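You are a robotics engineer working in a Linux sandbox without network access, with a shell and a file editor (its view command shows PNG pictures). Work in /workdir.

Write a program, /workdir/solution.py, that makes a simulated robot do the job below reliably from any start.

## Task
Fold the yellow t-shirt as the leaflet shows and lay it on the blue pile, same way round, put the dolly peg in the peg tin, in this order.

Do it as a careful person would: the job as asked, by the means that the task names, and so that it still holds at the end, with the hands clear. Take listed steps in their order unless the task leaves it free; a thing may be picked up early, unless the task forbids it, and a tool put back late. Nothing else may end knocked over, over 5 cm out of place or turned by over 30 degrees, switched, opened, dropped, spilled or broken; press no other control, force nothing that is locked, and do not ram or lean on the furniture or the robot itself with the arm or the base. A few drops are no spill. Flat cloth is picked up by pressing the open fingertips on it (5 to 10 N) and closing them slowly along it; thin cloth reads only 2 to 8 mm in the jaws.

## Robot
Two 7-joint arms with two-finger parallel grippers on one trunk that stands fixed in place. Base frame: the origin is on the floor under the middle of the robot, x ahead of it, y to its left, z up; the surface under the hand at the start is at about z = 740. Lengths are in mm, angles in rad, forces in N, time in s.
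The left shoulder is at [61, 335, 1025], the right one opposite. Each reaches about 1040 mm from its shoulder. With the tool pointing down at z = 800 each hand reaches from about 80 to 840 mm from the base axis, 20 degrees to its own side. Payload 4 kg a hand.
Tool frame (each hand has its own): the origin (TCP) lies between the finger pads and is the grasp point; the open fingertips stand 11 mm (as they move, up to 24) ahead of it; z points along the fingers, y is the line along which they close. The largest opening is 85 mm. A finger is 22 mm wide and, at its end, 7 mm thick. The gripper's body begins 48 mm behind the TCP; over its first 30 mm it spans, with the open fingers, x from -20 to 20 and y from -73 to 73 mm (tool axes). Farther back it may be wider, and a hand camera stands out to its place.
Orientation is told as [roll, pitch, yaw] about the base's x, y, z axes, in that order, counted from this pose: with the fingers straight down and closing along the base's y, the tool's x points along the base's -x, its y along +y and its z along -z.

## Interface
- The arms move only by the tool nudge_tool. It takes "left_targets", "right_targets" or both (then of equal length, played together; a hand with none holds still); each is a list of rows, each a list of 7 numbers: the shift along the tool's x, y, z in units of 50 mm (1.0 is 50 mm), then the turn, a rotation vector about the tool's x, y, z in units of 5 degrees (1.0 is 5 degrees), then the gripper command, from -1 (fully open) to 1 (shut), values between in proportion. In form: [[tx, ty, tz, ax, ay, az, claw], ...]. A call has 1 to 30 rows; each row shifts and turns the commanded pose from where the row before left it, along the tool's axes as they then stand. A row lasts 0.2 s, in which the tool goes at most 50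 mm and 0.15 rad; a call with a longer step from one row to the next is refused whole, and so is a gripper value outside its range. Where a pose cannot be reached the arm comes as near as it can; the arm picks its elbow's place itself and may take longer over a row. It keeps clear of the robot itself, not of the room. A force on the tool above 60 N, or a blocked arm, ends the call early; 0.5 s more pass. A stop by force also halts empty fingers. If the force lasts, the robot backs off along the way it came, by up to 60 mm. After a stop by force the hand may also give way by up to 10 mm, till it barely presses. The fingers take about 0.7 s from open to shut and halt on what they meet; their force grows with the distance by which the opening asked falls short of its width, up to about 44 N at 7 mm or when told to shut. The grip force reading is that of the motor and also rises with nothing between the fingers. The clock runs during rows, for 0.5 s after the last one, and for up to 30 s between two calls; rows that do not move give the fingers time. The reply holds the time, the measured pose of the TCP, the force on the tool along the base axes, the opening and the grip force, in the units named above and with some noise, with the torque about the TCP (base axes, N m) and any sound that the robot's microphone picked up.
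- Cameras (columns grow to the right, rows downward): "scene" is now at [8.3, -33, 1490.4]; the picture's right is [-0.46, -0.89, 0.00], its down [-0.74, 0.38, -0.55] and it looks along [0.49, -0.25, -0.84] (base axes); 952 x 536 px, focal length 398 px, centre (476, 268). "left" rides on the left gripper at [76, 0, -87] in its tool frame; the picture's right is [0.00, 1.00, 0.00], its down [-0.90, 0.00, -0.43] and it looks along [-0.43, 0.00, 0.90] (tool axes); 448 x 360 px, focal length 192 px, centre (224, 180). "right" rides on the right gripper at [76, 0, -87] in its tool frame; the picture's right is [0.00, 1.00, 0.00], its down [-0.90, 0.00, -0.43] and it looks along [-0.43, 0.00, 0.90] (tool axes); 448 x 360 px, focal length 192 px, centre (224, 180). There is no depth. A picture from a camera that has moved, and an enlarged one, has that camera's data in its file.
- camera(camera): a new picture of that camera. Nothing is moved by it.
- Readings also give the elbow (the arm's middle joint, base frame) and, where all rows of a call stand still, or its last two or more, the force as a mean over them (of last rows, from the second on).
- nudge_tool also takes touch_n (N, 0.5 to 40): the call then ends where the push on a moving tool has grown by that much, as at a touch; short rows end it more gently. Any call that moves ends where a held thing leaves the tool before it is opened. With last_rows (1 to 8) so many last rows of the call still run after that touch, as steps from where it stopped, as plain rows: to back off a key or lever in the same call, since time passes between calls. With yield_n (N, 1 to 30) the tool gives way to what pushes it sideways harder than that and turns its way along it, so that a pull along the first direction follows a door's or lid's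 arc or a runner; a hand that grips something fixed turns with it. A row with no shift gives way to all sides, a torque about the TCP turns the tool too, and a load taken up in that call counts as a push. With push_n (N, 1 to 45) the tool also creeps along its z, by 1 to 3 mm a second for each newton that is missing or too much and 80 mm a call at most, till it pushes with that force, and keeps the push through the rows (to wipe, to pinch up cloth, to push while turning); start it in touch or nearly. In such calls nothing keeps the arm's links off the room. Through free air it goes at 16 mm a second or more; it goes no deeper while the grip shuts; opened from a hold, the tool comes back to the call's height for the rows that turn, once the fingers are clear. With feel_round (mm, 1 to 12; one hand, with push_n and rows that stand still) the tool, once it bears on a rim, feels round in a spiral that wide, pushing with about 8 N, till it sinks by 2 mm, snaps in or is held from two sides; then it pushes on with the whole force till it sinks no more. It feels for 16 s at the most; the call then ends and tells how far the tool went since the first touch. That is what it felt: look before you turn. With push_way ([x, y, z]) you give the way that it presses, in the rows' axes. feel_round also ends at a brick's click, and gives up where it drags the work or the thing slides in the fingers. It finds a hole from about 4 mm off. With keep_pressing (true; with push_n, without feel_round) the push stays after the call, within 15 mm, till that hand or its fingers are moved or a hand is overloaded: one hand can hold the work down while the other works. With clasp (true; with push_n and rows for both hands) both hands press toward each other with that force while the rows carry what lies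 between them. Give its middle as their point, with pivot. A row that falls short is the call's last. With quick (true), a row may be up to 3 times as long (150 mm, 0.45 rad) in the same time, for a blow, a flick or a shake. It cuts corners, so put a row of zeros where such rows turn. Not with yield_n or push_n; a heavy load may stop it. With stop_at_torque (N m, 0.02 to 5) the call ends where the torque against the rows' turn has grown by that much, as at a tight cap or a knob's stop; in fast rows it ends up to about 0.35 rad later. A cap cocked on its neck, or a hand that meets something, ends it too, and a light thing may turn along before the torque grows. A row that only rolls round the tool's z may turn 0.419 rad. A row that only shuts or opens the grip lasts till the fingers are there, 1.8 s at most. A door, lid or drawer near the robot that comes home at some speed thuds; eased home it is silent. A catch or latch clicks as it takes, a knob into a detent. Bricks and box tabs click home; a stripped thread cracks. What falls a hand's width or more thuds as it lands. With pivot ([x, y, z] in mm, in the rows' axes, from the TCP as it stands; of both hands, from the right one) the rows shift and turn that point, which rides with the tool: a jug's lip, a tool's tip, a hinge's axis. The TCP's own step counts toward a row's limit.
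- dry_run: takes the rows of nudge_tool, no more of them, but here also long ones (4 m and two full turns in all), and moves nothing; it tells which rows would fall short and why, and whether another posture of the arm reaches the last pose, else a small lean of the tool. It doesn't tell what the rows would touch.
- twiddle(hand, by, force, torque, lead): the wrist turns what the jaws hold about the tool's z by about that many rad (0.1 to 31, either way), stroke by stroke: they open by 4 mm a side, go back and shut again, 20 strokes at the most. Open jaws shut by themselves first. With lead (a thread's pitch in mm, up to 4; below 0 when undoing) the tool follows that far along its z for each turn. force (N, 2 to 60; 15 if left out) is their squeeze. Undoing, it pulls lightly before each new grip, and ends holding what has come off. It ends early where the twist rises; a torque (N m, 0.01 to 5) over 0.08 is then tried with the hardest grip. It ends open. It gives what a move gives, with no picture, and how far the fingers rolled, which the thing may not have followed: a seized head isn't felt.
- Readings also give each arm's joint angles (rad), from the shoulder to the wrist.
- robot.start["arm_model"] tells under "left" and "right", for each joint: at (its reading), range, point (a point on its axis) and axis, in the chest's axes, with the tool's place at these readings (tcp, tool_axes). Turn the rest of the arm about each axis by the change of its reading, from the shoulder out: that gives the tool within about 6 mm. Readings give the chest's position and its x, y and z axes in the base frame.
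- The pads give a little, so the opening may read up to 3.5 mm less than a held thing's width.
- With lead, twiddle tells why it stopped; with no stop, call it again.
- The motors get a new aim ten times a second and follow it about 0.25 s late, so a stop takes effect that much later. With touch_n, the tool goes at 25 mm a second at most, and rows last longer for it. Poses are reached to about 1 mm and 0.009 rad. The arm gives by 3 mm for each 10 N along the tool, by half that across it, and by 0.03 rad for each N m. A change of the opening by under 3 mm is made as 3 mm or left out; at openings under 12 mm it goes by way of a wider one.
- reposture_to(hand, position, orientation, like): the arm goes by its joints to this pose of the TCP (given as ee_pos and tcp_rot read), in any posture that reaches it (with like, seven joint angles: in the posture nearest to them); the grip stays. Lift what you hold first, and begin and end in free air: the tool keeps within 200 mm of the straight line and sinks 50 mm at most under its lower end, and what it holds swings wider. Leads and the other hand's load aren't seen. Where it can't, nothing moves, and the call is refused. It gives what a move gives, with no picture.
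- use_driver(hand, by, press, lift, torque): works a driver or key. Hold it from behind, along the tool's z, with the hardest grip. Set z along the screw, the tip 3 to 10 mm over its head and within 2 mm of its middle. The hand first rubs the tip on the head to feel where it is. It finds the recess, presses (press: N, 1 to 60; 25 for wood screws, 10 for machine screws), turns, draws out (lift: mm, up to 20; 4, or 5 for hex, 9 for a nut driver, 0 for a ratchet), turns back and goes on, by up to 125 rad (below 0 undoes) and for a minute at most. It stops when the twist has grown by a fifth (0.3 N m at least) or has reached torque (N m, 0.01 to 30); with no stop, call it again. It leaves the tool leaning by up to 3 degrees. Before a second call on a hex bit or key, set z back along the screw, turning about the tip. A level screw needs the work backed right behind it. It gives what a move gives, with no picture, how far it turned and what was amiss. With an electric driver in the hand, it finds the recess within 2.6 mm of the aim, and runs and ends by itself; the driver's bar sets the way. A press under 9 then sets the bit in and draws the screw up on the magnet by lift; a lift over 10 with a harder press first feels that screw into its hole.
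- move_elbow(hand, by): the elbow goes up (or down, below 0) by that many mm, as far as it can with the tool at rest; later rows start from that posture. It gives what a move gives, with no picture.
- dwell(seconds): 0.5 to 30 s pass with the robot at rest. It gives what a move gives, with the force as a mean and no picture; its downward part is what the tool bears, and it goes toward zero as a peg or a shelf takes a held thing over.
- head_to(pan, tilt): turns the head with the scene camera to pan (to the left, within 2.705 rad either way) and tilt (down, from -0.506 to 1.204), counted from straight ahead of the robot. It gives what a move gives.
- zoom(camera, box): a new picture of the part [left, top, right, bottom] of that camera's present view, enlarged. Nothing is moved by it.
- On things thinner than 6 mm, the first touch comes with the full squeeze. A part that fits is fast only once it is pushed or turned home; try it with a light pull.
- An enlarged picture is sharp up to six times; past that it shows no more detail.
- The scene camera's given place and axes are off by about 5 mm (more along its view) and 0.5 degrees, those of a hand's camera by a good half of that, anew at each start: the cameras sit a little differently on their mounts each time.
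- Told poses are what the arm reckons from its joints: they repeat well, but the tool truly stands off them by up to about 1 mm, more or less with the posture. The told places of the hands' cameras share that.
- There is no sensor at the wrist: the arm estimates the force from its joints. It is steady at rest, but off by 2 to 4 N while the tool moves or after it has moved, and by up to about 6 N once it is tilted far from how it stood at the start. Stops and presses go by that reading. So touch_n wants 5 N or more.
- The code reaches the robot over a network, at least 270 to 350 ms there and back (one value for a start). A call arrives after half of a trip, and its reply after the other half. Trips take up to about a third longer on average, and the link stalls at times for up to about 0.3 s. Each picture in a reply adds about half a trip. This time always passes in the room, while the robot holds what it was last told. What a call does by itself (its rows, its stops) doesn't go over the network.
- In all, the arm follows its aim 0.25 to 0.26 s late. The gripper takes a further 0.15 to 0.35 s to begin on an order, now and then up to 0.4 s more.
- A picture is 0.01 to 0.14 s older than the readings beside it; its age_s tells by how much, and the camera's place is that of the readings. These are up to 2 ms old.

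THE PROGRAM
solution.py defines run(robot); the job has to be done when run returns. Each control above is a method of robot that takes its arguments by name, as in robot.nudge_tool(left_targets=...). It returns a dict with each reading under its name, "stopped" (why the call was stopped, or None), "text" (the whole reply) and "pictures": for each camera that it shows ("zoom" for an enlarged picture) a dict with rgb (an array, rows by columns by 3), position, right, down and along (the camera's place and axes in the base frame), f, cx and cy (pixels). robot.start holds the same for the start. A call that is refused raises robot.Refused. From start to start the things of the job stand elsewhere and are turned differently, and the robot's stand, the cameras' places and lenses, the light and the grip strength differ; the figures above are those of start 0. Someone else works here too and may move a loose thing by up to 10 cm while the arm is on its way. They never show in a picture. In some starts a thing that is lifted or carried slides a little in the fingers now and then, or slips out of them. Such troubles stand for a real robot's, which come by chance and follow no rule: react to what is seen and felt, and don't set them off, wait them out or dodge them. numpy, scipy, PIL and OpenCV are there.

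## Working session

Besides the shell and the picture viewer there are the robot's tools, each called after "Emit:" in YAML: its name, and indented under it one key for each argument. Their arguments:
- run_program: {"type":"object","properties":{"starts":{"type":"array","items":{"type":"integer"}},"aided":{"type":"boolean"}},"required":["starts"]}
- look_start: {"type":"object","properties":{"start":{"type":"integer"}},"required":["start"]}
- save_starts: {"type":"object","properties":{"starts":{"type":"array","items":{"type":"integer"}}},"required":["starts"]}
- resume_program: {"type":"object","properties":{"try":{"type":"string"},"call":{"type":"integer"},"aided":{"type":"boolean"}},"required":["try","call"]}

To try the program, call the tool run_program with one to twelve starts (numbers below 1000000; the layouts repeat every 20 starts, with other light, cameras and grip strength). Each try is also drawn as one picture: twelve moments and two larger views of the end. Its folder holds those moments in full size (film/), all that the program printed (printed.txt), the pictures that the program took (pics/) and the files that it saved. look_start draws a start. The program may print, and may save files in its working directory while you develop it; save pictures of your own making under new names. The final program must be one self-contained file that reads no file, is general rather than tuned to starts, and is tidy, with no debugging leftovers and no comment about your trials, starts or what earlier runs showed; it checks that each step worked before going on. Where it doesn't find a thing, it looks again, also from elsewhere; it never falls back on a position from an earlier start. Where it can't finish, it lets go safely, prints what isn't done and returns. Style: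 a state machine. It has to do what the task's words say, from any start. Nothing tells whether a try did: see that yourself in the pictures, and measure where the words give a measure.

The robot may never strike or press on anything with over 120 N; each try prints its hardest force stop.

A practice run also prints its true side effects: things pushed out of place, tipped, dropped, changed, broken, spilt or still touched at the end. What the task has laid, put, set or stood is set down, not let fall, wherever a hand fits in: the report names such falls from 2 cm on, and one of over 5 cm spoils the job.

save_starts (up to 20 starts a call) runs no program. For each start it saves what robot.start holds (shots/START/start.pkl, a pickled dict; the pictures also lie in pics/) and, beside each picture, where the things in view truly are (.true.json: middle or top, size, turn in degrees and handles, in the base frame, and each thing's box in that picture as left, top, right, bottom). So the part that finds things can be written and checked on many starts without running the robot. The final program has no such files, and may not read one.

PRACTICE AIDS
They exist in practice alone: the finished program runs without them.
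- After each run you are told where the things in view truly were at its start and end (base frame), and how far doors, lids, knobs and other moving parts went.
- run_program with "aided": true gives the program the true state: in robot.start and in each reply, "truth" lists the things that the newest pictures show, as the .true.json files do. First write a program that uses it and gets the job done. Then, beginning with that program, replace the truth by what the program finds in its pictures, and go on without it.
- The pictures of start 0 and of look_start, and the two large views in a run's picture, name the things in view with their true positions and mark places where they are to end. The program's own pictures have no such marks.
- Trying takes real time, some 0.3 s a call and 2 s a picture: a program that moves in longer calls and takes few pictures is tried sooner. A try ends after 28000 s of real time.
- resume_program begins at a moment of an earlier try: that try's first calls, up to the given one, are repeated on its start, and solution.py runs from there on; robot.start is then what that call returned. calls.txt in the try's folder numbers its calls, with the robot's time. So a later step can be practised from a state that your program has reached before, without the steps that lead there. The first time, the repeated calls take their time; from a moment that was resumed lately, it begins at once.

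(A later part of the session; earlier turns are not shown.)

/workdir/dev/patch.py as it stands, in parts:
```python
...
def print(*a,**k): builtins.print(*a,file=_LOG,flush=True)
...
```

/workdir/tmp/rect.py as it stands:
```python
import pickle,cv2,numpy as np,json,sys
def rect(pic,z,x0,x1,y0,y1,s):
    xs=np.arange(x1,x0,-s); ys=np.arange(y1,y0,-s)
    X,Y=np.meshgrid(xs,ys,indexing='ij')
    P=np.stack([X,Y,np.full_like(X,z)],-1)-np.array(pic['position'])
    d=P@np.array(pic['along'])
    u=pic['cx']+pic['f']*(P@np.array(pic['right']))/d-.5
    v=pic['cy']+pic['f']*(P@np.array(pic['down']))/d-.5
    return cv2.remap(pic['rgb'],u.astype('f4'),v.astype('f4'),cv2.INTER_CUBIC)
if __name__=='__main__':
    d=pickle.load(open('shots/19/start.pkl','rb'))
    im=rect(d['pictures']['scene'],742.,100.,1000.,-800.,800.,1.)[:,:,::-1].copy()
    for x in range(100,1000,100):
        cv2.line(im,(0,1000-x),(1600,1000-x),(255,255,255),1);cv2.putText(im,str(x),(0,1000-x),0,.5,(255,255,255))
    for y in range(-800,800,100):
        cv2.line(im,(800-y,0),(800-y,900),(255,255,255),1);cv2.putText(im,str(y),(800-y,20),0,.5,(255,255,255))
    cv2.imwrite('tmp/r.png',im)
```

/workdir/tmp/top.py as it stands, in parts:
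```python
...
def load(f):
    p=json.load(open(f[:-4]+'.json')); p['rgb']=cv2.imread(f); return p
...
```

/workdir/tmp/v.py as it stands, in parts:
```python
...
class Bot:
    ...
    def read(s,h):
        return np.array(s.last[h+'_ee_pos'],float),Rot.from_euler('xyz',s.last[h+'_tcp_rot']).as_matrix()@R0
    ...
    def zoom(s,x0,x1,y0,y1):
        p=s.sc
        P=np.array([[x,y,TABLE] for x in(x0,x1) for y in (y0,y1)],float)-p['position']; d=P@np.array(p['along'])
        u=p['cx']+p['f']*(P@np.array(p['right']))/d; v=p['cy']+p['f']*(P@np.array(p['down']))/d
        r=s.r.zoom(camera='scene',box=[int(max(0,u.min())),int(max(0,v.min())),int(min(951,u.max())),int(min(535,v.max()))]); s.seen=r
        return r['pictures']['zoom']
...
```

Emit:
run_program:
  starts: [40,42,43,44,45,46,51,53,54,55,49,52]
  aided: true

```text
start 40: the program ran to its end; ended at 292 s after 122 calls; force stops 0; side effects: none; picture: runs/013_start40/film.png
truly, at the start (base frame, mm): yellow t-shirt middle [542.0, -52.0, 742.0], its own corners (two of the hem, then the upper outer ends) [[306.0, 108.0, 742.0], [315.0, -225.0, 742.0], [664.0, -301.0, 743.0], [650.0, 203.0, 743.0]], the middle of its top edge [745.0, -46.0, 742.0], 100% lying open; dolly peg middle [459.0, 180.0, 748.0], turned -19.0 degrees; peg tin top [665.0, -450.0, 744.0], turned -90.0 degrees; folded blue t-shirt middle [457.0, -426.0, 771.0], turned -83.0 degrees; folded blue t-shirt middle [457.0, -419.0, 750.0], turned -86.0 degrees; peg tin middle [665.0, -450.0, 757.0], turned -90.0 degrees
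truly, at the end (base frame, mm): yellow t-shirt middle [447.0, -431.0, 795.0], its own corners (two of the hem, then the upper outer ends) [[526.0, -353.0, 787.0], [529.0, -459.0, 786.0], [481.0, -381.0, 802.0], [481.0, -476.0, 800.0]], the middle of its top edge [561.0, -442.0, 783.0], 29% lying open; dolly peg middle [663.0, -450.0, 752.0], turned -90.0 degrees; peg tin top [664.0, -450.0, 744.0], turned -90.0 degrees; folded blue t-shirt middle [457.0, -426.0, 771.0], turned -83.0 degrees; folded blue t-shirt middle [457.0, -419.0, 750.0], turned -86.0 degrees; peg tin middle [664.0, -450.0, 757.0], turned -90.0 degrees

start 42: the program ran to its end; ended at 296 s after 122 calls; force stops 0; side effects: none; picture: runs/013_start42/film.png
truly, at the start (base frame, mm): yellow t-shirt middle [435.0, 1.0, 742.0], its own corners (two of the hem, then the upper outer ends) [[199.0, 161.0, 742.0], [209.0, -172.0, 742.0], [557.0, -248.0, 743.0], [542.0, 257.0, 743.0]], the middle of its top edge [638.0, 7.0, 742.0], 100% lying open; dolly peg middle [455.0, 287.0, 748.0], turned -177.0 degrees; peg tin top [565.0, -400.0, 744.0], turned -90.0 degrees; folded blue t-shirt middle [368.0, -362.0, 771.0], turned -99.0 degrees; folded blue t-shirt middle [366.0, -363.0, 750.0], turned -102.0 degrees; peg tin middle [565.0, -400.0, 757.0], turned -90.0 degrees
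truly, at the end (base frame, mm): yellow t-shirt middle [349.0, -355.0, 794.0], its own corners (two of the hem, then the upper outer ends) [[437.0, -322.0, 787.0], [423.0, -403.0, 791.0], [397.0, -315.0, 795.0], [391.0, -404.0, 799.0]], the middle of its top edge [459.0, -382.0, 783.0], 28% lying open; dolly peg middle [563.0, -398.0, 752.0], turned 89.0 degrees; peg tin top [565.0, -400.0, 744.0], turned -90.0 degrees; folded blue t-shirt middle [368.0, -361.0, 771.0], turned -99.0 degrees; folded blue t-shirt middle [366.0, -363.0, 750.0], turned -102.0 degrees; peg tin middle [565.0, -400.0, 757.0], turned -90.0 degrees

start 43: the program ran to its end; ended at 268 s after 104 calls; force stops 0; side effects: none; picture: runs/013_start43/film.png
truly, at the start (base frame, mm): yellow t-shirt middle [578.0, -29.0, 742.0], its own corners (two of the hem, then the upper outer ends) [[349.0, 140.0, 742.0], [345.0, -193.0, 742.0], [690.0, -283.0, 743.0], [696.0, 222.0, 743.0]], the middle of its top edge [781.0, -32.0, 742.0], 100% lying open; dolly peg middle [383.0, 363.0, 748.0], turned -163.0 degrees; peg tin top [665.0, -500.0, 744.0], turned -90.0 degrees; folded blue t-shirt middle [459.0, -515.0, 771.0], turned -86.0 degrees; folded blue t-shirt middle [460.0, -509.0, 750.0], turned -88.0 degrees; peg tin middle [665.0, -500.0, 757.0], turned -90.0 degrees
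truly, at the end (base frame, mm): yellow t-shirt middle [452.0, -516.0, 793.0], its own corners (two of the hem, then the upper outer ends) [[538.0, -458.0, 791.0], [526.0, -537.0, 798.0], [490.0, -469.0, 796.0], [502.0, -551.0, 795.0]], the middle of its top edge [567.0, -512.0, 783.0], 29% lying open; dolly peg middle [665.0, -499.0, 752.0], turned 89.0 degrees; peg tin top [665.0, -500.0, 744.0], turned -90.0 degrees; folded blue t-shirt middle [459.0, -515.0, 771.0], turned -86.0 degrees; folded blue t-shirt middle [460.0, -509.0, 750.0], turned -88.0 degrees; peg tin middle [665.0, -500.0, 757.0], turned -90.0 degrees

start 44: the program ran to its end; ended at 316 s after 123 calls; force stops 0; side effects: none; picture: runs/013_start44/film.png
truly, at the start (base frame, mm): yellow t-shirt middle [452.0, -47.0, 742.0], its own corners (two of the hem, then the upper outer ends) [[222.0, 121.0, 742.0], [219.0, -212.0, 742.0], [564.0, -301.0, 743.0], [569.0, 204.0, 743.0]], the middle of its top edge [655.0, -49.0, 742.0], 100% lying open; dolly peg middle [300.0, 178.0, 748.0], turned -107.0 degrees; peg tin top [565.0, -450.0, 744.0], turned -90.0 degrees; peg tin middle [565.0, -450.0, 757.0], turned -90.0 degrees; folded blue t-shirt middle [360.0, -410.0, 771.0], turned -103.0 degrees; folded blue t-shirt middle [359.0, -408.0, 750.0], turned -106.0 degrees; bar of soap middle [840.0, -600.0, 755.0], turned -96.0 degrees; leaflet middle [809.0, -106.0, 873.0], turned -96.0 degrees
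truly, at the end (base frame, mm): yellow t-shirt middle [348.0, -407.0, 795.0], its own corners (two of the hem, then the upper outer ends) [[439.0, -387.0, 787.0], [417.0, -466.0, 786.0], [407.0, -380.0, 805.0], [385.0, -457.0, 796.0]], the middle of its top edge [454.0, -439.0, 783.0], 27% lying open; dolly peg middle [563.0, -450.0, 752.0], turned -90.0 degrees; peg tin top [565.0, -450.0, 744.0], turned -90.0 degrees; folded blue t-shirt middle [360.0, -410.0, 771.0], turned -103.0 degrees; folded blue t-shirt middle [359.0, -408.0, 750.0], turned -106.0 degrees; peg tin middle [565.0, -450.0, 757.0], turned -90.0 degrees

start 45: the program ran to its end; ended at 303 s after 123 calls; force stops 0; side effects: none; picture: runs/013_start45/film.png
truly, at the start (base frame, mm): yellow t-shirt middle [533.0, -109.0, 742.0], its own corners (two of the hem, then the upper outer ends) [[300.0, 55.0, 742.0], [303.0, -278.0, 742.0], [650.0, -360.0, 743.0], [645.0, 144.0, 743.0]], the middle of its top edge [736.0, -107.0, 742.0], 100% lying open; dolly peg middle [392.0, 236.0, 748.0], turned -58.0 degrees; peg tin top [615.0, -500.0, 744.0], turned -90.0 degrees; folded blue t-shirt middle [406.0, -457.0, 771.0], turned -104.0 degrees; folded blue t-shirt middle [404.0, -455.0, 750.0], turned -107.0 degrees; peg tin middle [615.0, -500.0, 757.0], turned -90.0 degrees
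truly, at the end (base frame, mm): yellow t-shirt middle [392.0, -456.0, 796.0], its own corners (two of the hem, then the upper outer ends) [[493.0, -443.0, 787.0], [446.0, -506.0, 790.0], [455.0, -427.0, 805.0], [405.0, -499.0, 798.0]], the middle of its top edge [500.0, -492.0, 783.0], 28% lying open; dolly peg middle [614.0, -501.0, 752.0], turned -90.0 degrees; peg tin top [615.0, -500.0, 744.0], turned -90.0 degrees; folded blue t-shirt middle [406.0, -457.0, 771.0], turned -104.0 degrees; folded blue t-shirt middle [404.0, -455.0, 750.0], turned -107.0 degrees; peg tin middle [615.0, -500.0, 757.0], turned -90.0 degrees

start 46: the program ran to its end; ended at 424 s after 213 calls; force stops 0; side effects: none; picture: runs/013_start46/film.png
truly, at the start (base frame, mm): yellow t-shirt middle [469.0, 37.0, 742.0], its own corners (two of the hem, then the upper outer ends) [[238.0, 204.0, 742.0], [237.0, -129.0, 742.0], [583.0, -216.0, 743.0], [585.0, 289.0, 743.0]], the middle of its top edge [672.0, 36.0, 742.0], 100% lying open; dolly peg middle [292.0, 329.0, 748.0], turned -128.0 degrees; peg tin top [565.0, -350.0, 744.0], turned -90.0 degrees; folded blue t-shirt middle [339.0, -274.0, 771.0], turned -93.0 degrees; peg tin middle [565.0, -350.0, 757.0], turned -90.0 degrees; folded blue t-shirt middle [337.0, -273.0, 750.0], turned -95.0 degrees; leaflet middle [819.0, -48.0, 873.0], turned -90.0 degrees
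truly, at the end (base frame, mm): yellow t-shirt middle [425.0, -276.0, 778.0], its own corners (two of the hem, then the upper outer ends) [[216.0, -253.0, 760.0], [221.0, -281.0, 761.0], [541.0, -275.0, 765.0], [495.0, -246.0, 741.0]], the middle of its top edge [621.0, -293.0, 768.0], 46% lying open; dolly peg middle [588.0, 406.0, 748.0], turned -90.0 degrees; peg tin top [565.0, -350.0, 744.0], turned -90.0 degrees; folded blue t-shirt middle [339.0, -274.0, 771.0], turned -93.0 degrees; peg tin middle [565.0, -350.0, 757.0], turned -90.0 degrees; folded blue t-shirt middle [337.0, -273.0, 750.0], turned -95.0 degrees

start 51: the program ran to its end; ended at 279 s after 129 calls; force stops 8, the hardest at 75 N; side effects: none; picture: runs/013_start51/film.png
truly, at the start (base frame, mm): yellow t-shirt middle [555.0, -24.0, 742.0], its own corners (two of the hem, then the upper outer ends) [[299.0, 102.0, 742.0], [354.0, -226.0, 742.0], [709.0, -254.0, 743.0], [627.0, 243.0, 743.0]], the middle of its top edge [755.0, 9.0, 742.0], 100% lying open; dolly peg middle [468.0, 286.0, 748.0], turned -115.0 degrees; peg tin top [665.0, -450.0, 744.0], turned -90.0 degrees; folded blue t-shirt middle [473.0, -412.0, 771.0], turned -78.0 degrees; folded blue t-shirt middle [472.0, -403.0, 750.0], turned -81.0 degrees; peg tin middle [665.0, -450.0, 757.0], turned -90.0 degrees
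truly, at the end (base frame, mm): yellow t-shirt middle [460.0, -411.0, 794.0], its own corners (two of the hem, then the upper outer ends) [[536.0, -324.0, 787.0], [552.0, -430.0, 792.0], [488.0, -351.0, 795.0], [514.0, -448.0, 790.0]], the middle of its top edge [570.0, -392.0, 783.0], 27% lying open; dolly peg middle [662.0, 308.0, 748.0], turned -90.0 degrees; peg tin top [665.0, -450.0, 744.0], turned -90.0 degrees; folded blue t-shirt middle [473.0, -412.0, 771.0], turned -78.0 degrees; folded blue t-shirt middle [472.0, -403.0, 750.0], turned -81.0 degrees; peg tin middle [665.0, -450.0, 757.0], turned -90.0 degrees

start 53: the program ran to its end; ended at 299 s after 122 calls; force stops 0; side effects: none; picture: runs/013_start53/film.png
truly, at the start (base frame, mm): yellow t-shirt middle [440.0, 64.0, 742.0], its own corners (two of the hem, then the upper outer ends) [[195.0, 209.0, 742.0], [224.0, -122.0, 742.0], [576.0, -178.0, 743.0], [532.0, 325.0, 743.0]], the middle of its top edge [642.0, 81.0, 742.0], 100% lying open; dolly peg middle [304.0, 363.0, 748.0], turned 109.0 degrees; peg tin top [565.0, -350.0, 744.0], turned -90.0 degrees; folded blue t-shirt middle [366.0, -313.0, 771.0], turned -74.0 degrees; folded blue t-shirt middle [364.0, -304.0, 750.0], turned -77.0 degrees; peg tin middle [565.0, -350.0, 757.0], turned -90.0 degrees
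truly, at the end (base frame, mm): yellow t-shirt middle [350.0, -314.0, 796.0], its own corners (two of the hem, then the upper outer ends) [[431.0, -247.0, 787.0], [462.0, -345.0, 787.0], [365.0, -258.0, 803.0], [396.0, -354.0, 797.0]], the middle of its top edge [453.0, -288.0, 783.0], 26% lying open; dolly peg middle [565.0, -350.0, 752.0], turned 90.0 degrees; peg tin top [565.0, -350.0, 744.0], turned -90.0 degrees; folded blue t-shirt middle [366.0, -313.0, 771.0], turned -74.0 degrees; folded blue t-shirt middle [364.0, -304.0, 750.0], turned -77.0 degrees; peg tin middle [565.0, -350.0, 757.0], turned -90.0 degrees

start 54: the program ran to its end; ended at 274 s after 96 calls; force stops 4, the hardest at 79 N; side effects: none; picture: runs/013_start54/film.png
truly, at the start (base frame, mm): yellow t-shirt middle [549.0, -119.0, 742.0], its own corners (two of the hem, then the upper outer ends) [[338.0, 73.0, 742.0], [300.0, -258.0, 742.0], [634.0, -383.0, 743.0], [692.0, 118.0, 743.0]], the middle of its top edge [751.0, -142.0, 742.0], 100% lying open; dolly peg middle [383.0, 164.0, 748.0], turned 134.0 degrees; peg tin top [665.0, -550.0, 744.0], turned -90.0 degrees; folded blue t-shirt middle [438.0, -575.0, 771.0], turned -88.0 degrees; folded blue t-shirt middle [437.0, -571.0, 750.0], turned -91.0 degrees
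truly, at the end (base frame, mm): yellow t-shirt middle [443.0, 12.0, 752.0], its own corners (two of the hem, then the upper outer ends) [[333.0, 46.0, 746.0], [348.0, -27.0, 747.0], [424.0, 58.0, 751.0], [421.0, -33.0, 756.0]], the middle of its top edge [337.0, 11.0, 742.0], 26% lying open; dolly peg middle [656.0, 309.0, 748.0], turned 90.0 degrees; peg tin top [665.0, -550.0, 744.0], turned -90.0 degrees; folded blue t-shirt middle [438.0, -575.0, 771.0], turned -88.0 degrees; folded blue t-shirt middle [437.0, -571.0, 750.0], turned -91.0 degrees; peg tin middle [665.0, -550.0, 757.0], turned -90.0 degrees

start 55: the program ran to its end; ended at 299 s after 111 calls; force stops 0; side effects: none; picture: runs/013_start55/film.png
truly, at the start (base frame, mm): yellow t-shirt middle [466.0, 60.0, 742.0], its own corners (two of the hem, then the upper outer ends) [[235.0, 226.0, 742.0], [235.0, -107.0, 742.0], [581.0, -193.0, 743.0], [581.0, 312.0, 743.0]], the middle of its top edge [669.0, 60.0, 742.0], 100% lying open; dolly peg middle [367.0, 401.0, 748.0], turned -172.0 degrees; peg tin top [565.0, -350.0, 744.0], turned -90.0 degrees; folded blue t-shirt middle [367.0, -334.0, 771.0], turned -69.0 degrees; peg tin middle [565.0, -350.0, 757.0], turned -90.0 degrees; folded blue t-shirt middle [365.0, -330.0, 750.0], turned -72.0 degrees; leaflet middle [816.0, -55.0, 873.0], turned -91.0 degrees
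truly, at the end (base frame, mm): yellow t-shirt middle [352.0, -339.0, 796.0], its own corners (two of the hem, then the upper outer ends) [[433.0, -286.0, 791.0], [448.0, -367.0, 785.0], [373.0, -274.0, 802.0], [389.0, -375.0, 799.0]], the middle of its top edge [455.0, -301.0, 783.0], 27% lying open; dolly peg middle [564.0, -348.0, 752.0], turned 90.0 degrees; peg tin top [565.0, -350.0, 744.0], turned -90.0 degrees; folded blue t-shirt middle [367.0, -334.0, 771.0], turned -69.0 degrees; folded blue t-shirt middle [365.0, -330.0, 750.0], turned -72.0 degrees; peg tin middle [565.0, -350.0, 757.0], turned -90.0 degrees

start 49: the program ran to its end; ended at 322 s after 122 calls; force stops 0; side effects: none; picture: runs/013_start49/film.png
truly, at the start (base frame, mm): yellow t-shirt middle [483.0, 53.0, 742.0], its own corners (two of the hem, then the upper outer ends) [[255.0, 224.0, 742.0], [248.0, -109.0, 742.0], [592.0, -202.0, 743.0], [603.0, 302.0, 743.0]], the middle of its top edge [686.0, 48.0, 742.0], 100% lying open; dolly peg middle [285.0, 287.0, 748.0], turned -123.0 degrees; peg tin top [615.0, -400.0, 744.0], turned -90.0 degrees; folded blue t-shirt middle [402.0, -415.0, 771.0], turned -100.0 degrees; folded blue t-shirt middle [401.0, -417.0, 750.0], turned -102.0 degrees; peg tin middle [615.0, -400.0, 757.0], turned -90.0 degrees; leaflet middle [869.0, -146.0, 873.0], turned -86.0 degrees
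truly, at the end (base frame, mm): yellow t-shirt middle [391.0, -415.0, 796.0], its own corners (two of the hem, then the upper outer ends) [[466.0, -380.0, 790.0], [442.0, -488.0, 794.0], [435.0, -379.0, 806.0], [411.0, -444.0, 792.0]], the middle of its top edge [509.0, -444.0, 783.0], 29% lying open; dolly peg middle [616.0, -400.0, 752.0], turned -90.0 degrees; peg tin top [615.0, -400.0, 744.0], turned -90.0 degrees; folded blue t-shirt middle [402.0, -415.0, 771.0], turned -100.0 degrees; folded blue t-shirt middle [401.0, -417.0, 750.0], turned -102.0 degrees; peg tin middle [615.0, -400.0, 757.0], turned -90.0 degrees

start 52: the program ran to its end; ended at 288 s after 113 calls; force stops 0; side effects: none; picture: runs/013_start52/film.png
truly, at the start (base frame, mm): yellow t-shirt middle [436.0, -6.0, 742.0], its own corners (two of the hem, then the upper outer ends) [[206.0, 163.0, 742.0], [203.0, -170.0, 742.0], [548.0, -260.0, 743.0], [553.0, 245.0, 743.0]], the middle of its top edge [639.0, -8.0, 742.0], 100% lying open; dolly peg middle [317.0, 403.0, 748.0], turned 119.0 degrees; peg tin top [565.0, -400.0, 744.0], turned -90.0 degrees; folded blue t-shirt middle [334.0, -346.0, 771.0], turned -88.0 degrees; peg tin middle [565.0, -400.0, 757.0], turned -90.0 degrees; folded blue t-shirt middle [333.0, -342.0, 750.0], turned -90.0 degrees; leaflet middle [808.0, -12.0, 873.0], turned -89.0 degrees
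truly, at the end (base frame, mm): yellow t-shirt middle [319.0, -346.0, 795.0], its own corners (two of the hem, then the upper outer ends) [[386.0, -295.0, 800.0], [387.0, -374.0, 796.0], [367.0, -306.0, 799.0], [346.0, -381.0, 790.0]], the middle of its top edge [428.0, -349.0, 783.0], 27% lying open; dolly peg middle [317.0, 403.0, 748.0], turned 119.0 degrees; peg tin top [565.0, -400.0, 744.0], turned -90.0 degrees; folded blue t-shirt middle [334.0, -346.0, 771.0], turned -88.0 degrees; folded blue t-shirt middle [333.0, -342.0, 750.0], turned -90.0 degrees; peg tin middle [565.0, -400.0, 757.0], turned -90.0 degrees
```

```bash
cd /workdir; cat > tmp/ev.py <<'EOF'
# events and final fit of a run
import sys,glob,re,json,numpy as np
for d in sorted(glob.glob(f'runs/{sys.argv[1]}_start*')):
    k=int(d.split('start')[1]); t=open(d+'/log.txt').read()
    pl=max([x for x in json.load(open(f'shots/{k%20}/pics/000_scene.true.json'))['things'] if x['name']=='folded blue t-shirt'],key=lambda x:x['centre'][2])
    S=re.findall(r'^SHAPE a (\S+) mid \S+ w (\S+) len (\S+) area \S+ \| L (\S+) (\S+) R (\S+) (\S+)',t,re.M); s='%d'%k
    st=[x for x in S if float(x[1])<240 and float(x[2])>330]; bu=[x for x in S if float(x[2])<330]
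    if S: s+=' flat %s,%s'%S[0][1:3]
    if st: s+=' strip L%s,%s R%s,%s'%st[-1][3:]
    if bu: s+=' bun %sx%s'%bu[-1][1:3]
    m=re.findall(r"TRUTH (\{'name': 'yellow.*)",t)
    if m:
        T=eval(m[-1]); c=np.array(pl['centre'][:2]); a=np.radians(pl['yaw']+90); R=np.array([[np.cos(a),-np.sin(a)],[np.sin(a),np.cos(a)]])
        C=(np.array(T['corners'])[:,:2]-c)@R; C=C[np.argsort(np.arctan2(C[:,1],C[:,0]))]; n=(np.array(T['neck'][:2])-c)@R
        s+=' | '+' '.join('%d,%d'%tuple(x) for x in C)+' neck %d,%d top %d'%(*n,T['top_z'])
    print(s,*re.findall(r'^VARIANT (\{.+\})',t,re.M))
    ev=[l[:170] for l in t.split('\n') if l.startswith(('Could','Not ','While','NOREP','SEARCH','The pile')) or 'Error' in l]
    seen=[]
    for e in ev:
        if e not in seen: seen.append(e); print('      ',ev.count(e),'x',e)
EOF
python3 tmp/ev.py 013; grep -h TEXT runs/013*/log.txt | cut -c1-200 | sed 's/[0-9.]\+/N/g' | sort | uniq -c | sort -rn | head -20; python3 tmp/top.py 013 1900 1.2 i=-1
```

```text
40 flat 328,435 strip L79,85 R97,89 bun 178x228 | -113,-75 89,-107 107,70 -101,82 neck 101,-28 top 816
42 flat 326,439 strip L94,88 R87,86 bun 178x222 | -118,-75 86,-94 87,94 -115,82 neck 93,-5 top 817
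43 flat 327,436 strip L90,91 R98,87 bun 184x230 | -100,-89 98,-102 102,93 -107,79 neck 107,-4 top 813
44 flat 326,438 strip L95,83 R91,89 bun 180x227 | -109,-81 82,-103 96,92 -106,86 neck 98,-7 top 819
45 flat 325,442 strip L100,88 R78,83 bun 176x227 | -118,-75 82,-107 98,83 -107,82 neck 99,-11 top 817
46 flat 328,442 strip L100,98 R91,59 bun 158x218 | -137,-69 301,-54 263,85 -135,63 neck 282,-4 top 807
       2 x Could not fold its left side in: a hand fell short
       3 x While letting go: a hand fell short
       5 x SEARCH with_hands_aside
       4 x SEARCH with_head_turned
       4 x SEARCH with_hand_cameras
       4 x Could not check that it lies square on the pile: the folded shirt is not to be seen
       1 x Not done: check that it lies square on the pile; find the peg; bring the peg within reach of the right hand; put the peg in the tin
49 flat 327,431 strip L92,96 R89,89 bun 186x224 | -110,-86 105,-89 99,85 -109,84 neck 109,-10 top 819
51 flat 325,439 strip L89,92 R86,83 bun 177x229 | -110,-79 95,-88 91,100 -103,83 neck 99,0 top 815
       8 x SEARCH with_hands_aside
       8 x Could not find the peg: a hand fell short
       1 x While letting go: stopped in row 3 (left hand): the force on the tool passed its limit at 73 N (the readings are from after the stop); the commanded pose is now the measu
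       3 x While letting go: stopped in row 2 (left hand): the force on the tool passed its limit at 72 N (the readings are from after the stop); the commanded pose is now the measu
       1 x While letting go: stopped in row 3 (left hand): the force on the tool passed its limit at 72 N (the readings are from after the stop); the commanded pose is now the measu
       1 x While letting go: stopped in row 2 (left hand): the force on the tool passed its limit at 71 N (the readings are from after the stop); the commanded pose is now the measu
       1 x While letting go: stopped in row 2 (left hand): the force on the tool passed its limit at 75 N (the readings are from after the stop); the commanded pose is now the measu
       1 x While letting go: stopped in row 2 (left hand): the force on the tool passed its limit at 74 N (the readings are from after the stop); the commanded pose is now the measu
       1 x Not done: find the peg; bring the peg within reach of the right hand; put the peg in the tin
52 flat 326,441 strip L96,93 R89,89 bun 182x222 | -105,-84 90,-94 94,81 -113,80 neck 93,-6 top 818
       4 x Could not put the peg in the tin: the peg is not under the hand
       1 x Not done: put the peg in the tin
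53 flat 329,438 strip L94,89 R82,81 bun 175x218 | -109,-73 89,-84 87,91 -109,82 neck 90,1 top 817
54 flat 328,437 strip L90,90 R94,87 bun 185x231 | 115,490 121,667 -77,677 -80,502 neck -81,589 top 777
       2 x SEARCH with_hands_aside
       1 x Could not turn it over onto the pile: stopped in row 6 (left hand): the force on the tool passed its limit at 78 N (the readings are from after the stop); the commanded p
       1 x While letting go: stopped in row 2 (left hand): the force on the tool passed its limit at 78 N (the readings are from after the stop); the commanded pose is now the measu
       2 x Could not turn it over onto the pile: a hand fell short
       1 x Could not turn it over onto the pile: stopped in row 6 (left hand): the force on the tool passed its limit at 79 N (the readings are from after the stop); the commanded p
       1 x While letting go: stopped in row 2 (left hand): the force on the tool passed its limit at 79 N (the readings are from after the stop); the commanded pose is now the measu
       1 x Not done: turn it over onto the pile; check that it lies square on the pile; find the peg; bring the peg within reach of the right hand; put the peg in the tin
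55 flat 327,441 strip L114,97 R64,85 bun 185x224 | -111,-77 89,-90 95,85 -107,82 neck 93,0 top 819
       1 x SEARCH with_hands_aside
       1 x SEARCH with_head_turned
     14    TEXT touch_down<set_peg_down<shift_peg stopped in row N (left hand): the force on the tool changed by as much as was asked; the commanded pose now lies on the row's line, as far along as the tool g
     10    TEXT withdraw<let_go_safely stopped in row N (left hand): the force on the tool passed its limit at N N (the readings are from after the stop); the commanded pose is now the measured one ['stopped
      8    TEXT with_hands_aside<search<look_for_peg a hand fell short []
      5    TEXT touch_down<set_peg_down<peg_to_tin stopped in row N (right hand): the force on the tool changed by as much as was asked; the commanded pose now lies on the row's line, as far along as the too
      2    TEXT with_hands_aside<search<lay_on_pile stopped in row N (left hand): the force on the tool passed its limit at N N (the readings are from after the stop); the commanded pose is now the measured 
      2    TEXT lay_on_pile a hand fell short []
      1    TEXT withdraw<let_go_safely a hand fell short ['right hand out of reach, approached as far as the arm can: row N (row N: joint N, N at its end (N is at the shoulder); short by N mm and N rad)']
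      1    TEXT withdraw<let_go_safely a hand fell short ['right hand out of reach, approached as far as the arm can: row N (row N: joint N, N at its end (N is at the shoulder); short by N mm and N rad)'
      1    TEXT withdraw<fold_side<fold_left a hand fell short ['right hand out of reach, approached as far as the arm can: row N (row N: joint N, N at its end (N is at the shoulder); short by N mm and N 
      1    TEXT take_back<put_down<let_go_safely a hand fell short ['right hand out of reach, approached as far as the arm can: row N (row N: joint N, N at its end (N is at the shoulder); short by N mm and 
      1    TEXT carry<fold_side<fold_left a hand fell short ['right hand out of reach, approached as far as the arm can: row N (row N: joint N, N at its end (N is at the shoulder); short by N mm and N
```

View /workdir/tmp/a.png

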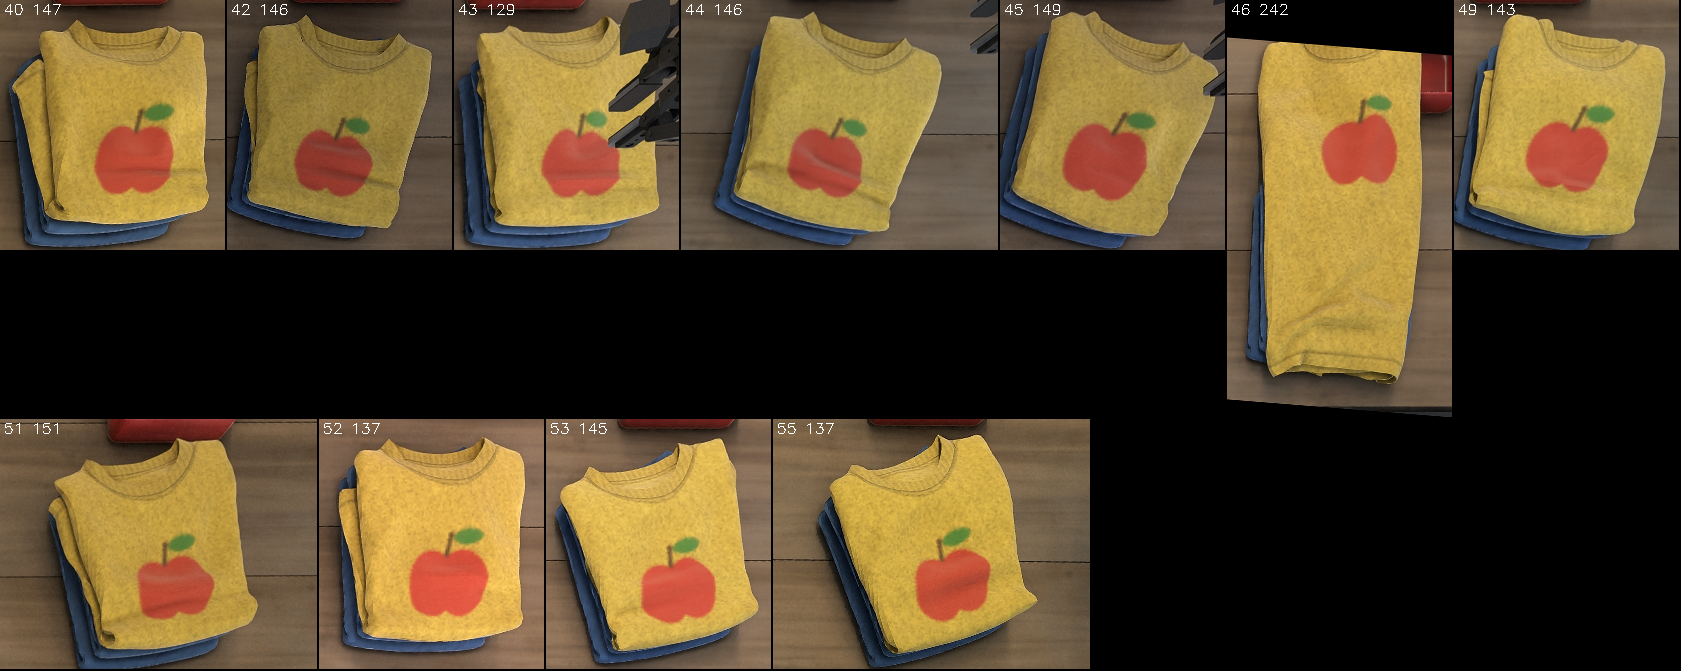

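```bash
cd /workdir && grep -A2 -m2 '^with_hands_aside' runs/013_start51/log.txt | cut -c1-170; grep -A2 -m1 '^with_hands_aside' runs/013_start54/log.txt | cut -c1-170;  grep -A2 -m1 '^with_hands_aside' runs/013_start55/log.txt | cut -c1-170; echo; awk '/STATE FOLD_LEFT/{f=1} f' runs/013_start46/log.txt | grep -v TRUTH | head -32 | cut -c1-250; echo; awk '/STATE LOOK_FOR_PEG/{f=1} f' runs/013_start52/log.txt | grep -v "yellow" | head -12 | cut -c1-170; for k in 51 52 55 54; do ls runs/013_start$k/pics | grep scene.png | tr '\n' ' '; echo; done; grep -n -B1 -A1 SEARCH runs/013_start55/log.txt | cut -c1-100
```

```text
with_hands_aside<search<look_for_peg t=238.6 real=1255 
    l [420.7 729.  925.4  89.9  -0.6   7.2  30. ] tip[420.7 729.  925.4] F[-6.0, -25.3, -6.1] w31.2 g0.1 j[-0.95, 0.7, -0.12, 1.18, -0.01, 1.36, 2.43] 
    r [ 421.8 -740.7  929.5  -89.7    0.1  -10.1   30. ] tip[ 421.8 -740.7  929.5] F[0.0, -0.5, -1.3] w31.5 g0.1 j[-0.97, 0.76, -0.12, 1.06, -0.03, 1.47, 2.46]
--
with_hands_aside<search<look_for_peg t=243.7 real=1263 
    l [419.9 723.8 929.2  89.8  -0.7   9.5  30. ] tip[419.9 723.8 929.2] F[-9.6, -29.5, -4.1] w31.2 g0.0 j[-0.97, 0.71, -0.14, 1.15, -0.03, 1.4, 2.44] 
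    r [ 420.5 -738.2  929.   -89.9   -0.1  -10.2   30. ] tip[ 420.5 -738.2  929. ] F[0.6, -0.1, -1.8] w31.5 g0.0 j[-0.97, 0.75, -0.13, 1.07, -0.03, 1.46, 2.45]
with_hands_aside<search<lay_on_pile t=215.4 real=939 
    l [410.4 636.4 908.9  90.1  -0.1   4.   26. ] tip[410.4 636.4 908.9] F[-1.2, 0.0, 2.6] w28.9 g0.0 j[-0.82, 0.51, -0.1, 1.56, -0.0, 1.12, 2.31] 
    r [ 412.5 -666.6  915.9  -89.8   -0.1   -7.3   27.3] tip[ 412.5 -666.6  915.9] F[-1.6, -0.4, 0.5] w28.9 g0.1 j[-0.9, 0.59, -0.12, 1.41, -0.03, 1.23, 2.38]
with_hands_aside<search<look_for_peg t=258.4 real=1312 
    l [420. 740. 930.  90.   0.  10.  30.] tip[419.4 740.1 930.8] F[1.8, -1.2, -1.2] w30.8 g0.0 j[-0.97, 0.74, -0.11, 1.08, -0.04, 1.46, 2.46] 
    r [ 420. -740.  930.  -90.    0.  -10.   30.] tip[ 419.9 -739.6  930.2] F[-2.3, 2.1, -0.7] w28.7 g0.1 j[-0.96, 0.75, -0.1, 1.07, -0.04, 1.46, 2.46]

STATE FOLD_LEFT t=115
SHAPE a -6.4 mid 201 w 225 len 431 area 103 | L 211 167 R 100 65
fold_side<fold_left t=120.5 real=506 
    l [675.8 230.6 830.   -6.4  -7.9   0.9  33. ] tip[675.7 231.6 828. ] F[-0.4, 0.3, -0.6] w32.8 g0.2 j[-0.09, 0.88, -0.5, 1.26, 0.48, 0.98, 2.78] 
    r [ 333.4  114.7  830.  -127.5  -15.2  -19.8   33. ] tip[333.7 115.  830.1] F[-2.5, 0.4, 0.1] w33.6 g0.1 j[1.18, 0.51, 0.16, 2.04, -0.1, 0.16, -0.05]
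fold_side<fold_left t=123.4 real=513 
    l [675.8 230.6 744.5  -6.4  -7.9   0.9  33. ] tip[675.1 230.5 744.1] F[-0.7, -0.1, -0.2] w32.8 g0.6 j[-0.07, 0.98, -0.45, 1.34, 0.54, 0.8, 2.72] 
    r [ 355.8  313.5  747.6 -127.5  -15.2  -19.8   33. ] tip[355.  312.8 747.9] F[-2.3, -0.2, 0.7] w33.6 g0.0 j[1.32, 0.96, 0.23, 1.39, -0.16, 0.39, -0.18]
pinch<fold_side<fold_left t=129.3 real=553 
    l [675.8 230.6 744.5  -6.4  -7.9   0.9   0. ] tip[678.8 228.7 743.7] F[-2.1, -0.4, 7.3] w2.3 g27.3 j[-0.07, 0.99, -0.45, 1.33, 0.54, 0.79, 2.72] 
    r [ 355.8  313.5  747.6 -127.5  -15.2  -19.8    0. ] tip[360.1 317.6 746.3] F[-2.2, 1.3, 7.3] w2.7 g26.8 j[1.31, 0.97, 0.22, 1.37, -0.15, 0.39, -0.17]
   TEXT carry<fold_side<fold_left a hand fell short ['right hand out of reach, approached as far as the arm can: row 13 (row 13: joint 6, 7 at its end (1 is at the shoulder); short by 8.0 mm and 0.052 rad)']
carry<fold_side<fold_left t=137.9 real=631 
    l [664.6 144.  765.1  -6.6 -11.2 -31.5   0. ] tip[664.6 144.  765.1] F[-0.6, -1.5, -0.8] w2.3 g27.0 j[0.52, 1.14, -0.16, 0.97, 0.74, 1.3, 2.36] 
    r [ 334.7  136.8  798.6 -220.   -31.4  -16.7    0. ] tip[334.7 136.8 798.6] F[-1.7, 2.1, 0.3] w2.7 g26.7 j[0.56, 1.66, -1.78, 2.02, 2.17, 2.05, -3.06]
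Could not fold its left side in: a hand fell short
   TEXT take_back<put_down<let_go_safely a hand fell short ['right hand out of reach, approached as far as the arm can: row 1 (row 1: joint 6, 7 at its end (1 is at the shoulder); short by 9.0 mm and 0.087 rad)']
take_back<put_down<let_go_safely t=139.0 real=642 
    l [665.2 141.6 765.5  -6.6 -11.6 -32.8   0. ] tip[665.2 141.6 765.5] F[-1.0, -0.4, -0.9] w2.3 g26.2 j[0.54, 1.15, -0.14, 0.95, 0.74, 1.32, 2.35] 
    r [ 335.1  136.9  798.3 -220.   -31.5  -17.1    0. ] tip[335.1 136.9 798.3] F[-1.6, 1.6, 0.6] w2.7 g26.6 j[0.56, 1.66, -1.78, 2.03, 2.18, 2.05, -3.06]
While letting go: a hand fell short
release<lift_off<let_go_safely t=141.7 real=658 
    l [665.2 141.6 880.   -6.6 -11.6 -32.8  28. ] tip[664.7 141.9 880.1] F[-1.0, -0.1, -0.6] w28.3 g0.0 j[0.53, 1.01, -0.17, 0.87, 0.72, 1.5, 2.48] 
    r [ 335.1  136.9  880.  -220.   -31.5  -17.1   28. ] tip[335.1 136.5 879.8] F[-2.2, 1.9, -0.4] w27.9 g0.1 j[0.55, 1.45, -1.84, 1.97, 1.96, 2.02, -3.06]
   TEXT withdraw<let_go_safely a hand fell short ['right hand out of reach, approached as far as the arm can: row 1 (row 1: joint 6, 7 at its end (1 is at the shoulder); short by 9.0 mm and 0.0 rad)']
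withdraw<let_go_safely t=142.7 real=659 
    l [628.8 160.9 879.7  -6.6 -11.8 -32.8  28. ] tip[628.8 160.9 879.7] F[-1.0, -0.9, -0.3] w28.3 g0.1 j[0.52, 0.91, -0.17, 1.11, 0.72, 1.4, 2.39] 
    r [ 335.9  126.1  880.4 -220.   -31.5  -17.2   28. ] tip[335.9 126.1 880.4] F[-1.9, 2.2, 1.2] w27.9 g0.0 j[0.54, 1.47, -1.87, 2.01, 1.96, 2.05, -3.07]
While letting go: a hand fell short
STATE FOLD_LEFT t=143
SHAPE a -28.0 mid 388 w 141 len 236 area 28 | L 83 126 R 1 49
fold_side<fold_left t=145.9 real=664 

STATE LOOK_FOR_PEG t=209
TRUTH {'name': 'dolly peg', 'centre': [317.0, 403.0, 748.0], 'yaw': 119.0, 'tilt': 0, 'foot_top_z': [740.0, 756.0]}
TRUTH {'name': 'dolly peg', 'centre': [317.0, 403.0, 748.0], 'yaw': 119.0, 'tilt': 0, 'foot_top_z': [740.0, 756.0]}
STATE PEG_TO_TIN t=209
TRUTH {'name': 'dolly peg', 'centre': [317.0, 403.0, 748.0], 'yaw': 119.0, 'tilt': 0, 'foot_top_z': [740.0, 756.0]}
pick_peg<peg_to_tin t=215.8 real=1056 
    l [400.  500.9 879.9  90.2   0.   -0.1  30. ] tip[399.9 500.3 880. ] F[1.4, 1.2, 0.1] w30.7 g0.1 j[-0.56, 0.35, -0.12, 1.94, 0.06, 0.85, 1.97] 
    r [ 516.8 -647.6  850.  -220.6    0.     0.    46. ] tip[ 516.6 -648.2  851.1] F[-0.1, -0.1, -0.2] w46.5 g0.1 j[-0.38, 0.76, 0.43, 1.35, -0.32, 1.1, 0.13]
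pick_peg<peg_to_tin t=217.0 real=1057 
    l [400.  500.9 879.9  90.2   0.   -0.1  30. ] tip[399.9 500.2 880. ] F[1.3, 1.3, 0.1] w30.7 g0.1 j[-0.56, 0.35, -0.12, 1.94, 0.06, 0.85, 1.97] 
    r [ 516.8 -647.6  800.  -220.6    0.     0.    46. ] tip[ 516.6 -648.1  799.9] F[-1.2, -0.1, -1.0] w46.5 g0.1 j[-0.39, 0.82, 0.4, 1.41, -0.35, 0.98, 0.17]
TRUTH {'name': 'dolly peg', 'centre': [317.0, 403.0, 748.0], 'yaw': 119.0, 'tilt': 0, 'foot_top_z': [740.0, 756.0]}
000_scene.png 005_scene.png 006_scene.png 007_scene.png 008_scene.png 028_scene.png 029_scene.png 030_scene.png 034_scene.png 050_scene.png 065_scene.png 081_scene.png 092_scene.png 095_scene.png 100_scene.png 109_scene.png 110_scene.png 111_scene.png 115_scene.png 116_scene.png 120_scene.png 121_scene.png 125_scene.png 126_scene.png 130_scene.png 131_scene.png 135_scene.png 136_scene.png 140_scene.png 141_scene.png 145_scene.png 146_scene.png 150_scene.png 
000_scene.png 005_scene.png 006_scene.png 007_scene.png 011_scene.png 027_scene.png 043_scene.png 058_scene.png 070_scene.png 073_scene.png 078_scene.png 087_scene.png 088_scene.png 089_scene.png 090_scene.png 099_scene.png 100_scene.png 101_scene.png 112_scene.png 113_scene.png 114_scene.png 123_scene.png 124_scene.png 125_scene.png 134_scene.png 135_scene.png 136_scene.png 
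000_scene.png 005_scene.png 006_scene.png 007_scene.png 012_scene.png 029_scene.png 044_scene.png 061_scene.png 074_scene.png 077_scene.png 082_scene.png 091_scene.png 092_scene.png 093_scene.png 094_scene.png 109_scene.png 111_scene.png 114_scene.png 116_scene.png 117_scene.png 118_scene.png 128_scene.png 134_scene.png 135_scene.png 136_scene.png 
000_scene.png 005_scene.png 006_scene.png 007_scene.png 008_scene.png 028_scene.png 029_scene.png 030_scene.png 034_scene.png 050_scene.png 065_scene.png 081_scene.png 093_scene.png 097_scene.png 105_scene.png 109_scene.png 117_scene.png 
204-TRUTH {'name': 'dolly peg', 'centre': [467.0, 57.0, 748.0], 'yaw': 90.0, 'tilt': 0, 'foot_top_z'
205:SEARCH with_hands_aside
206-with_hands_aside<search<look_for_peg t=258.4 real=1312 
--
213-    r [ 400. -500.  880.  -90.    0.    0.   30.] tip[ 399.9 -499.8  880.7] F[-2.3, -0.2, -0.9] 
214:SEARCH with_head_turned
215-TRUTH {'name': 'yellow t-shirt', 'centre': [352.0, -339.0, 796.0], 'corners': [[291.0, -446.0, 8
```

```bash
cd /workdir && python3 - <<'EOF'
import cv2,numpy as np,glob,sys,json
sys.path.insert(0,'tmp')
from rect import rect
A=[cv2.imread(f'runs/013_start{k}/pics/{n}_scene.png') for k,n in((51,'110'),(52,'088'),(55,'109'),(54,'093'))]
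top=np.vstack([np.hstack(A[:2]),np.hstack(A[2:])])
B=[]
for k in (46,55):
  for f in sorted(glob.glob(f'runs/013_start{k}/pics/*zoom.png'))[1:7:2]:
    p=json.load(open(f[:-4]+'.json')); p['rgb']=cv2.imread(f); B.append(cv2.resize(rect(p,745.,200.,760.,-210.,380.,2.),(317,300)))
B=np.hstack(B); cv2.imwrite('tmp/a.png',np.vstack([top,np.pad(B,((0,0),(0,top.shape[1]-B.shape[1]),(0,0)))]))
EOF
grep -h SHAPE runs/013_start46/log.txt | head -5;  grep -h SHAPE runs/013_start55/log.txt | head -7
```

```text
SHAPE a -0.3 mid 103 w 328 len 442 area 152 | L 211 163 R 220 162
SHAPE a -0.3 mid 103 w 328 len 442 area 152 | L 211 163 R 221 162
SHAPE a -6.4 mid 201 w 225 len 431 area 103 | L 211 167 R 100 65
SHAPE a -6.4 mid 201 w 225 len 431 area 103 | L 211 167 R 100 65
SHAPE a -28.0 mid 388 w 141 len 236 area 28 | L 83 126 R 1 49
SHAPE a 0.1 mid 56 w 327 len 441 area 152 | L 217 162 R 225 162
SHAPE a 0.1 mid 56 w 327 len 441 area 152 | L 217 162 R 225 162
SHAPE a -2.5 mid 107 w 250 len 443 area 113 | L 218 163 R 89 86
SHAPE a -2.4 mid 107 w 250 len 443 area 113 | L 218 163 R 89 86
SHAPE a 4.8 mid 16 w 178 len 442 area 75 | L 115 97 R 64 85
SHAPE a 4.8 mid 16 w 177 len 441 area 74 | L 114 97 R 64 85
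SHAPE a 3.0 mid 34 w 185 len 224 area 39 | L 102 95 R 89 83
```

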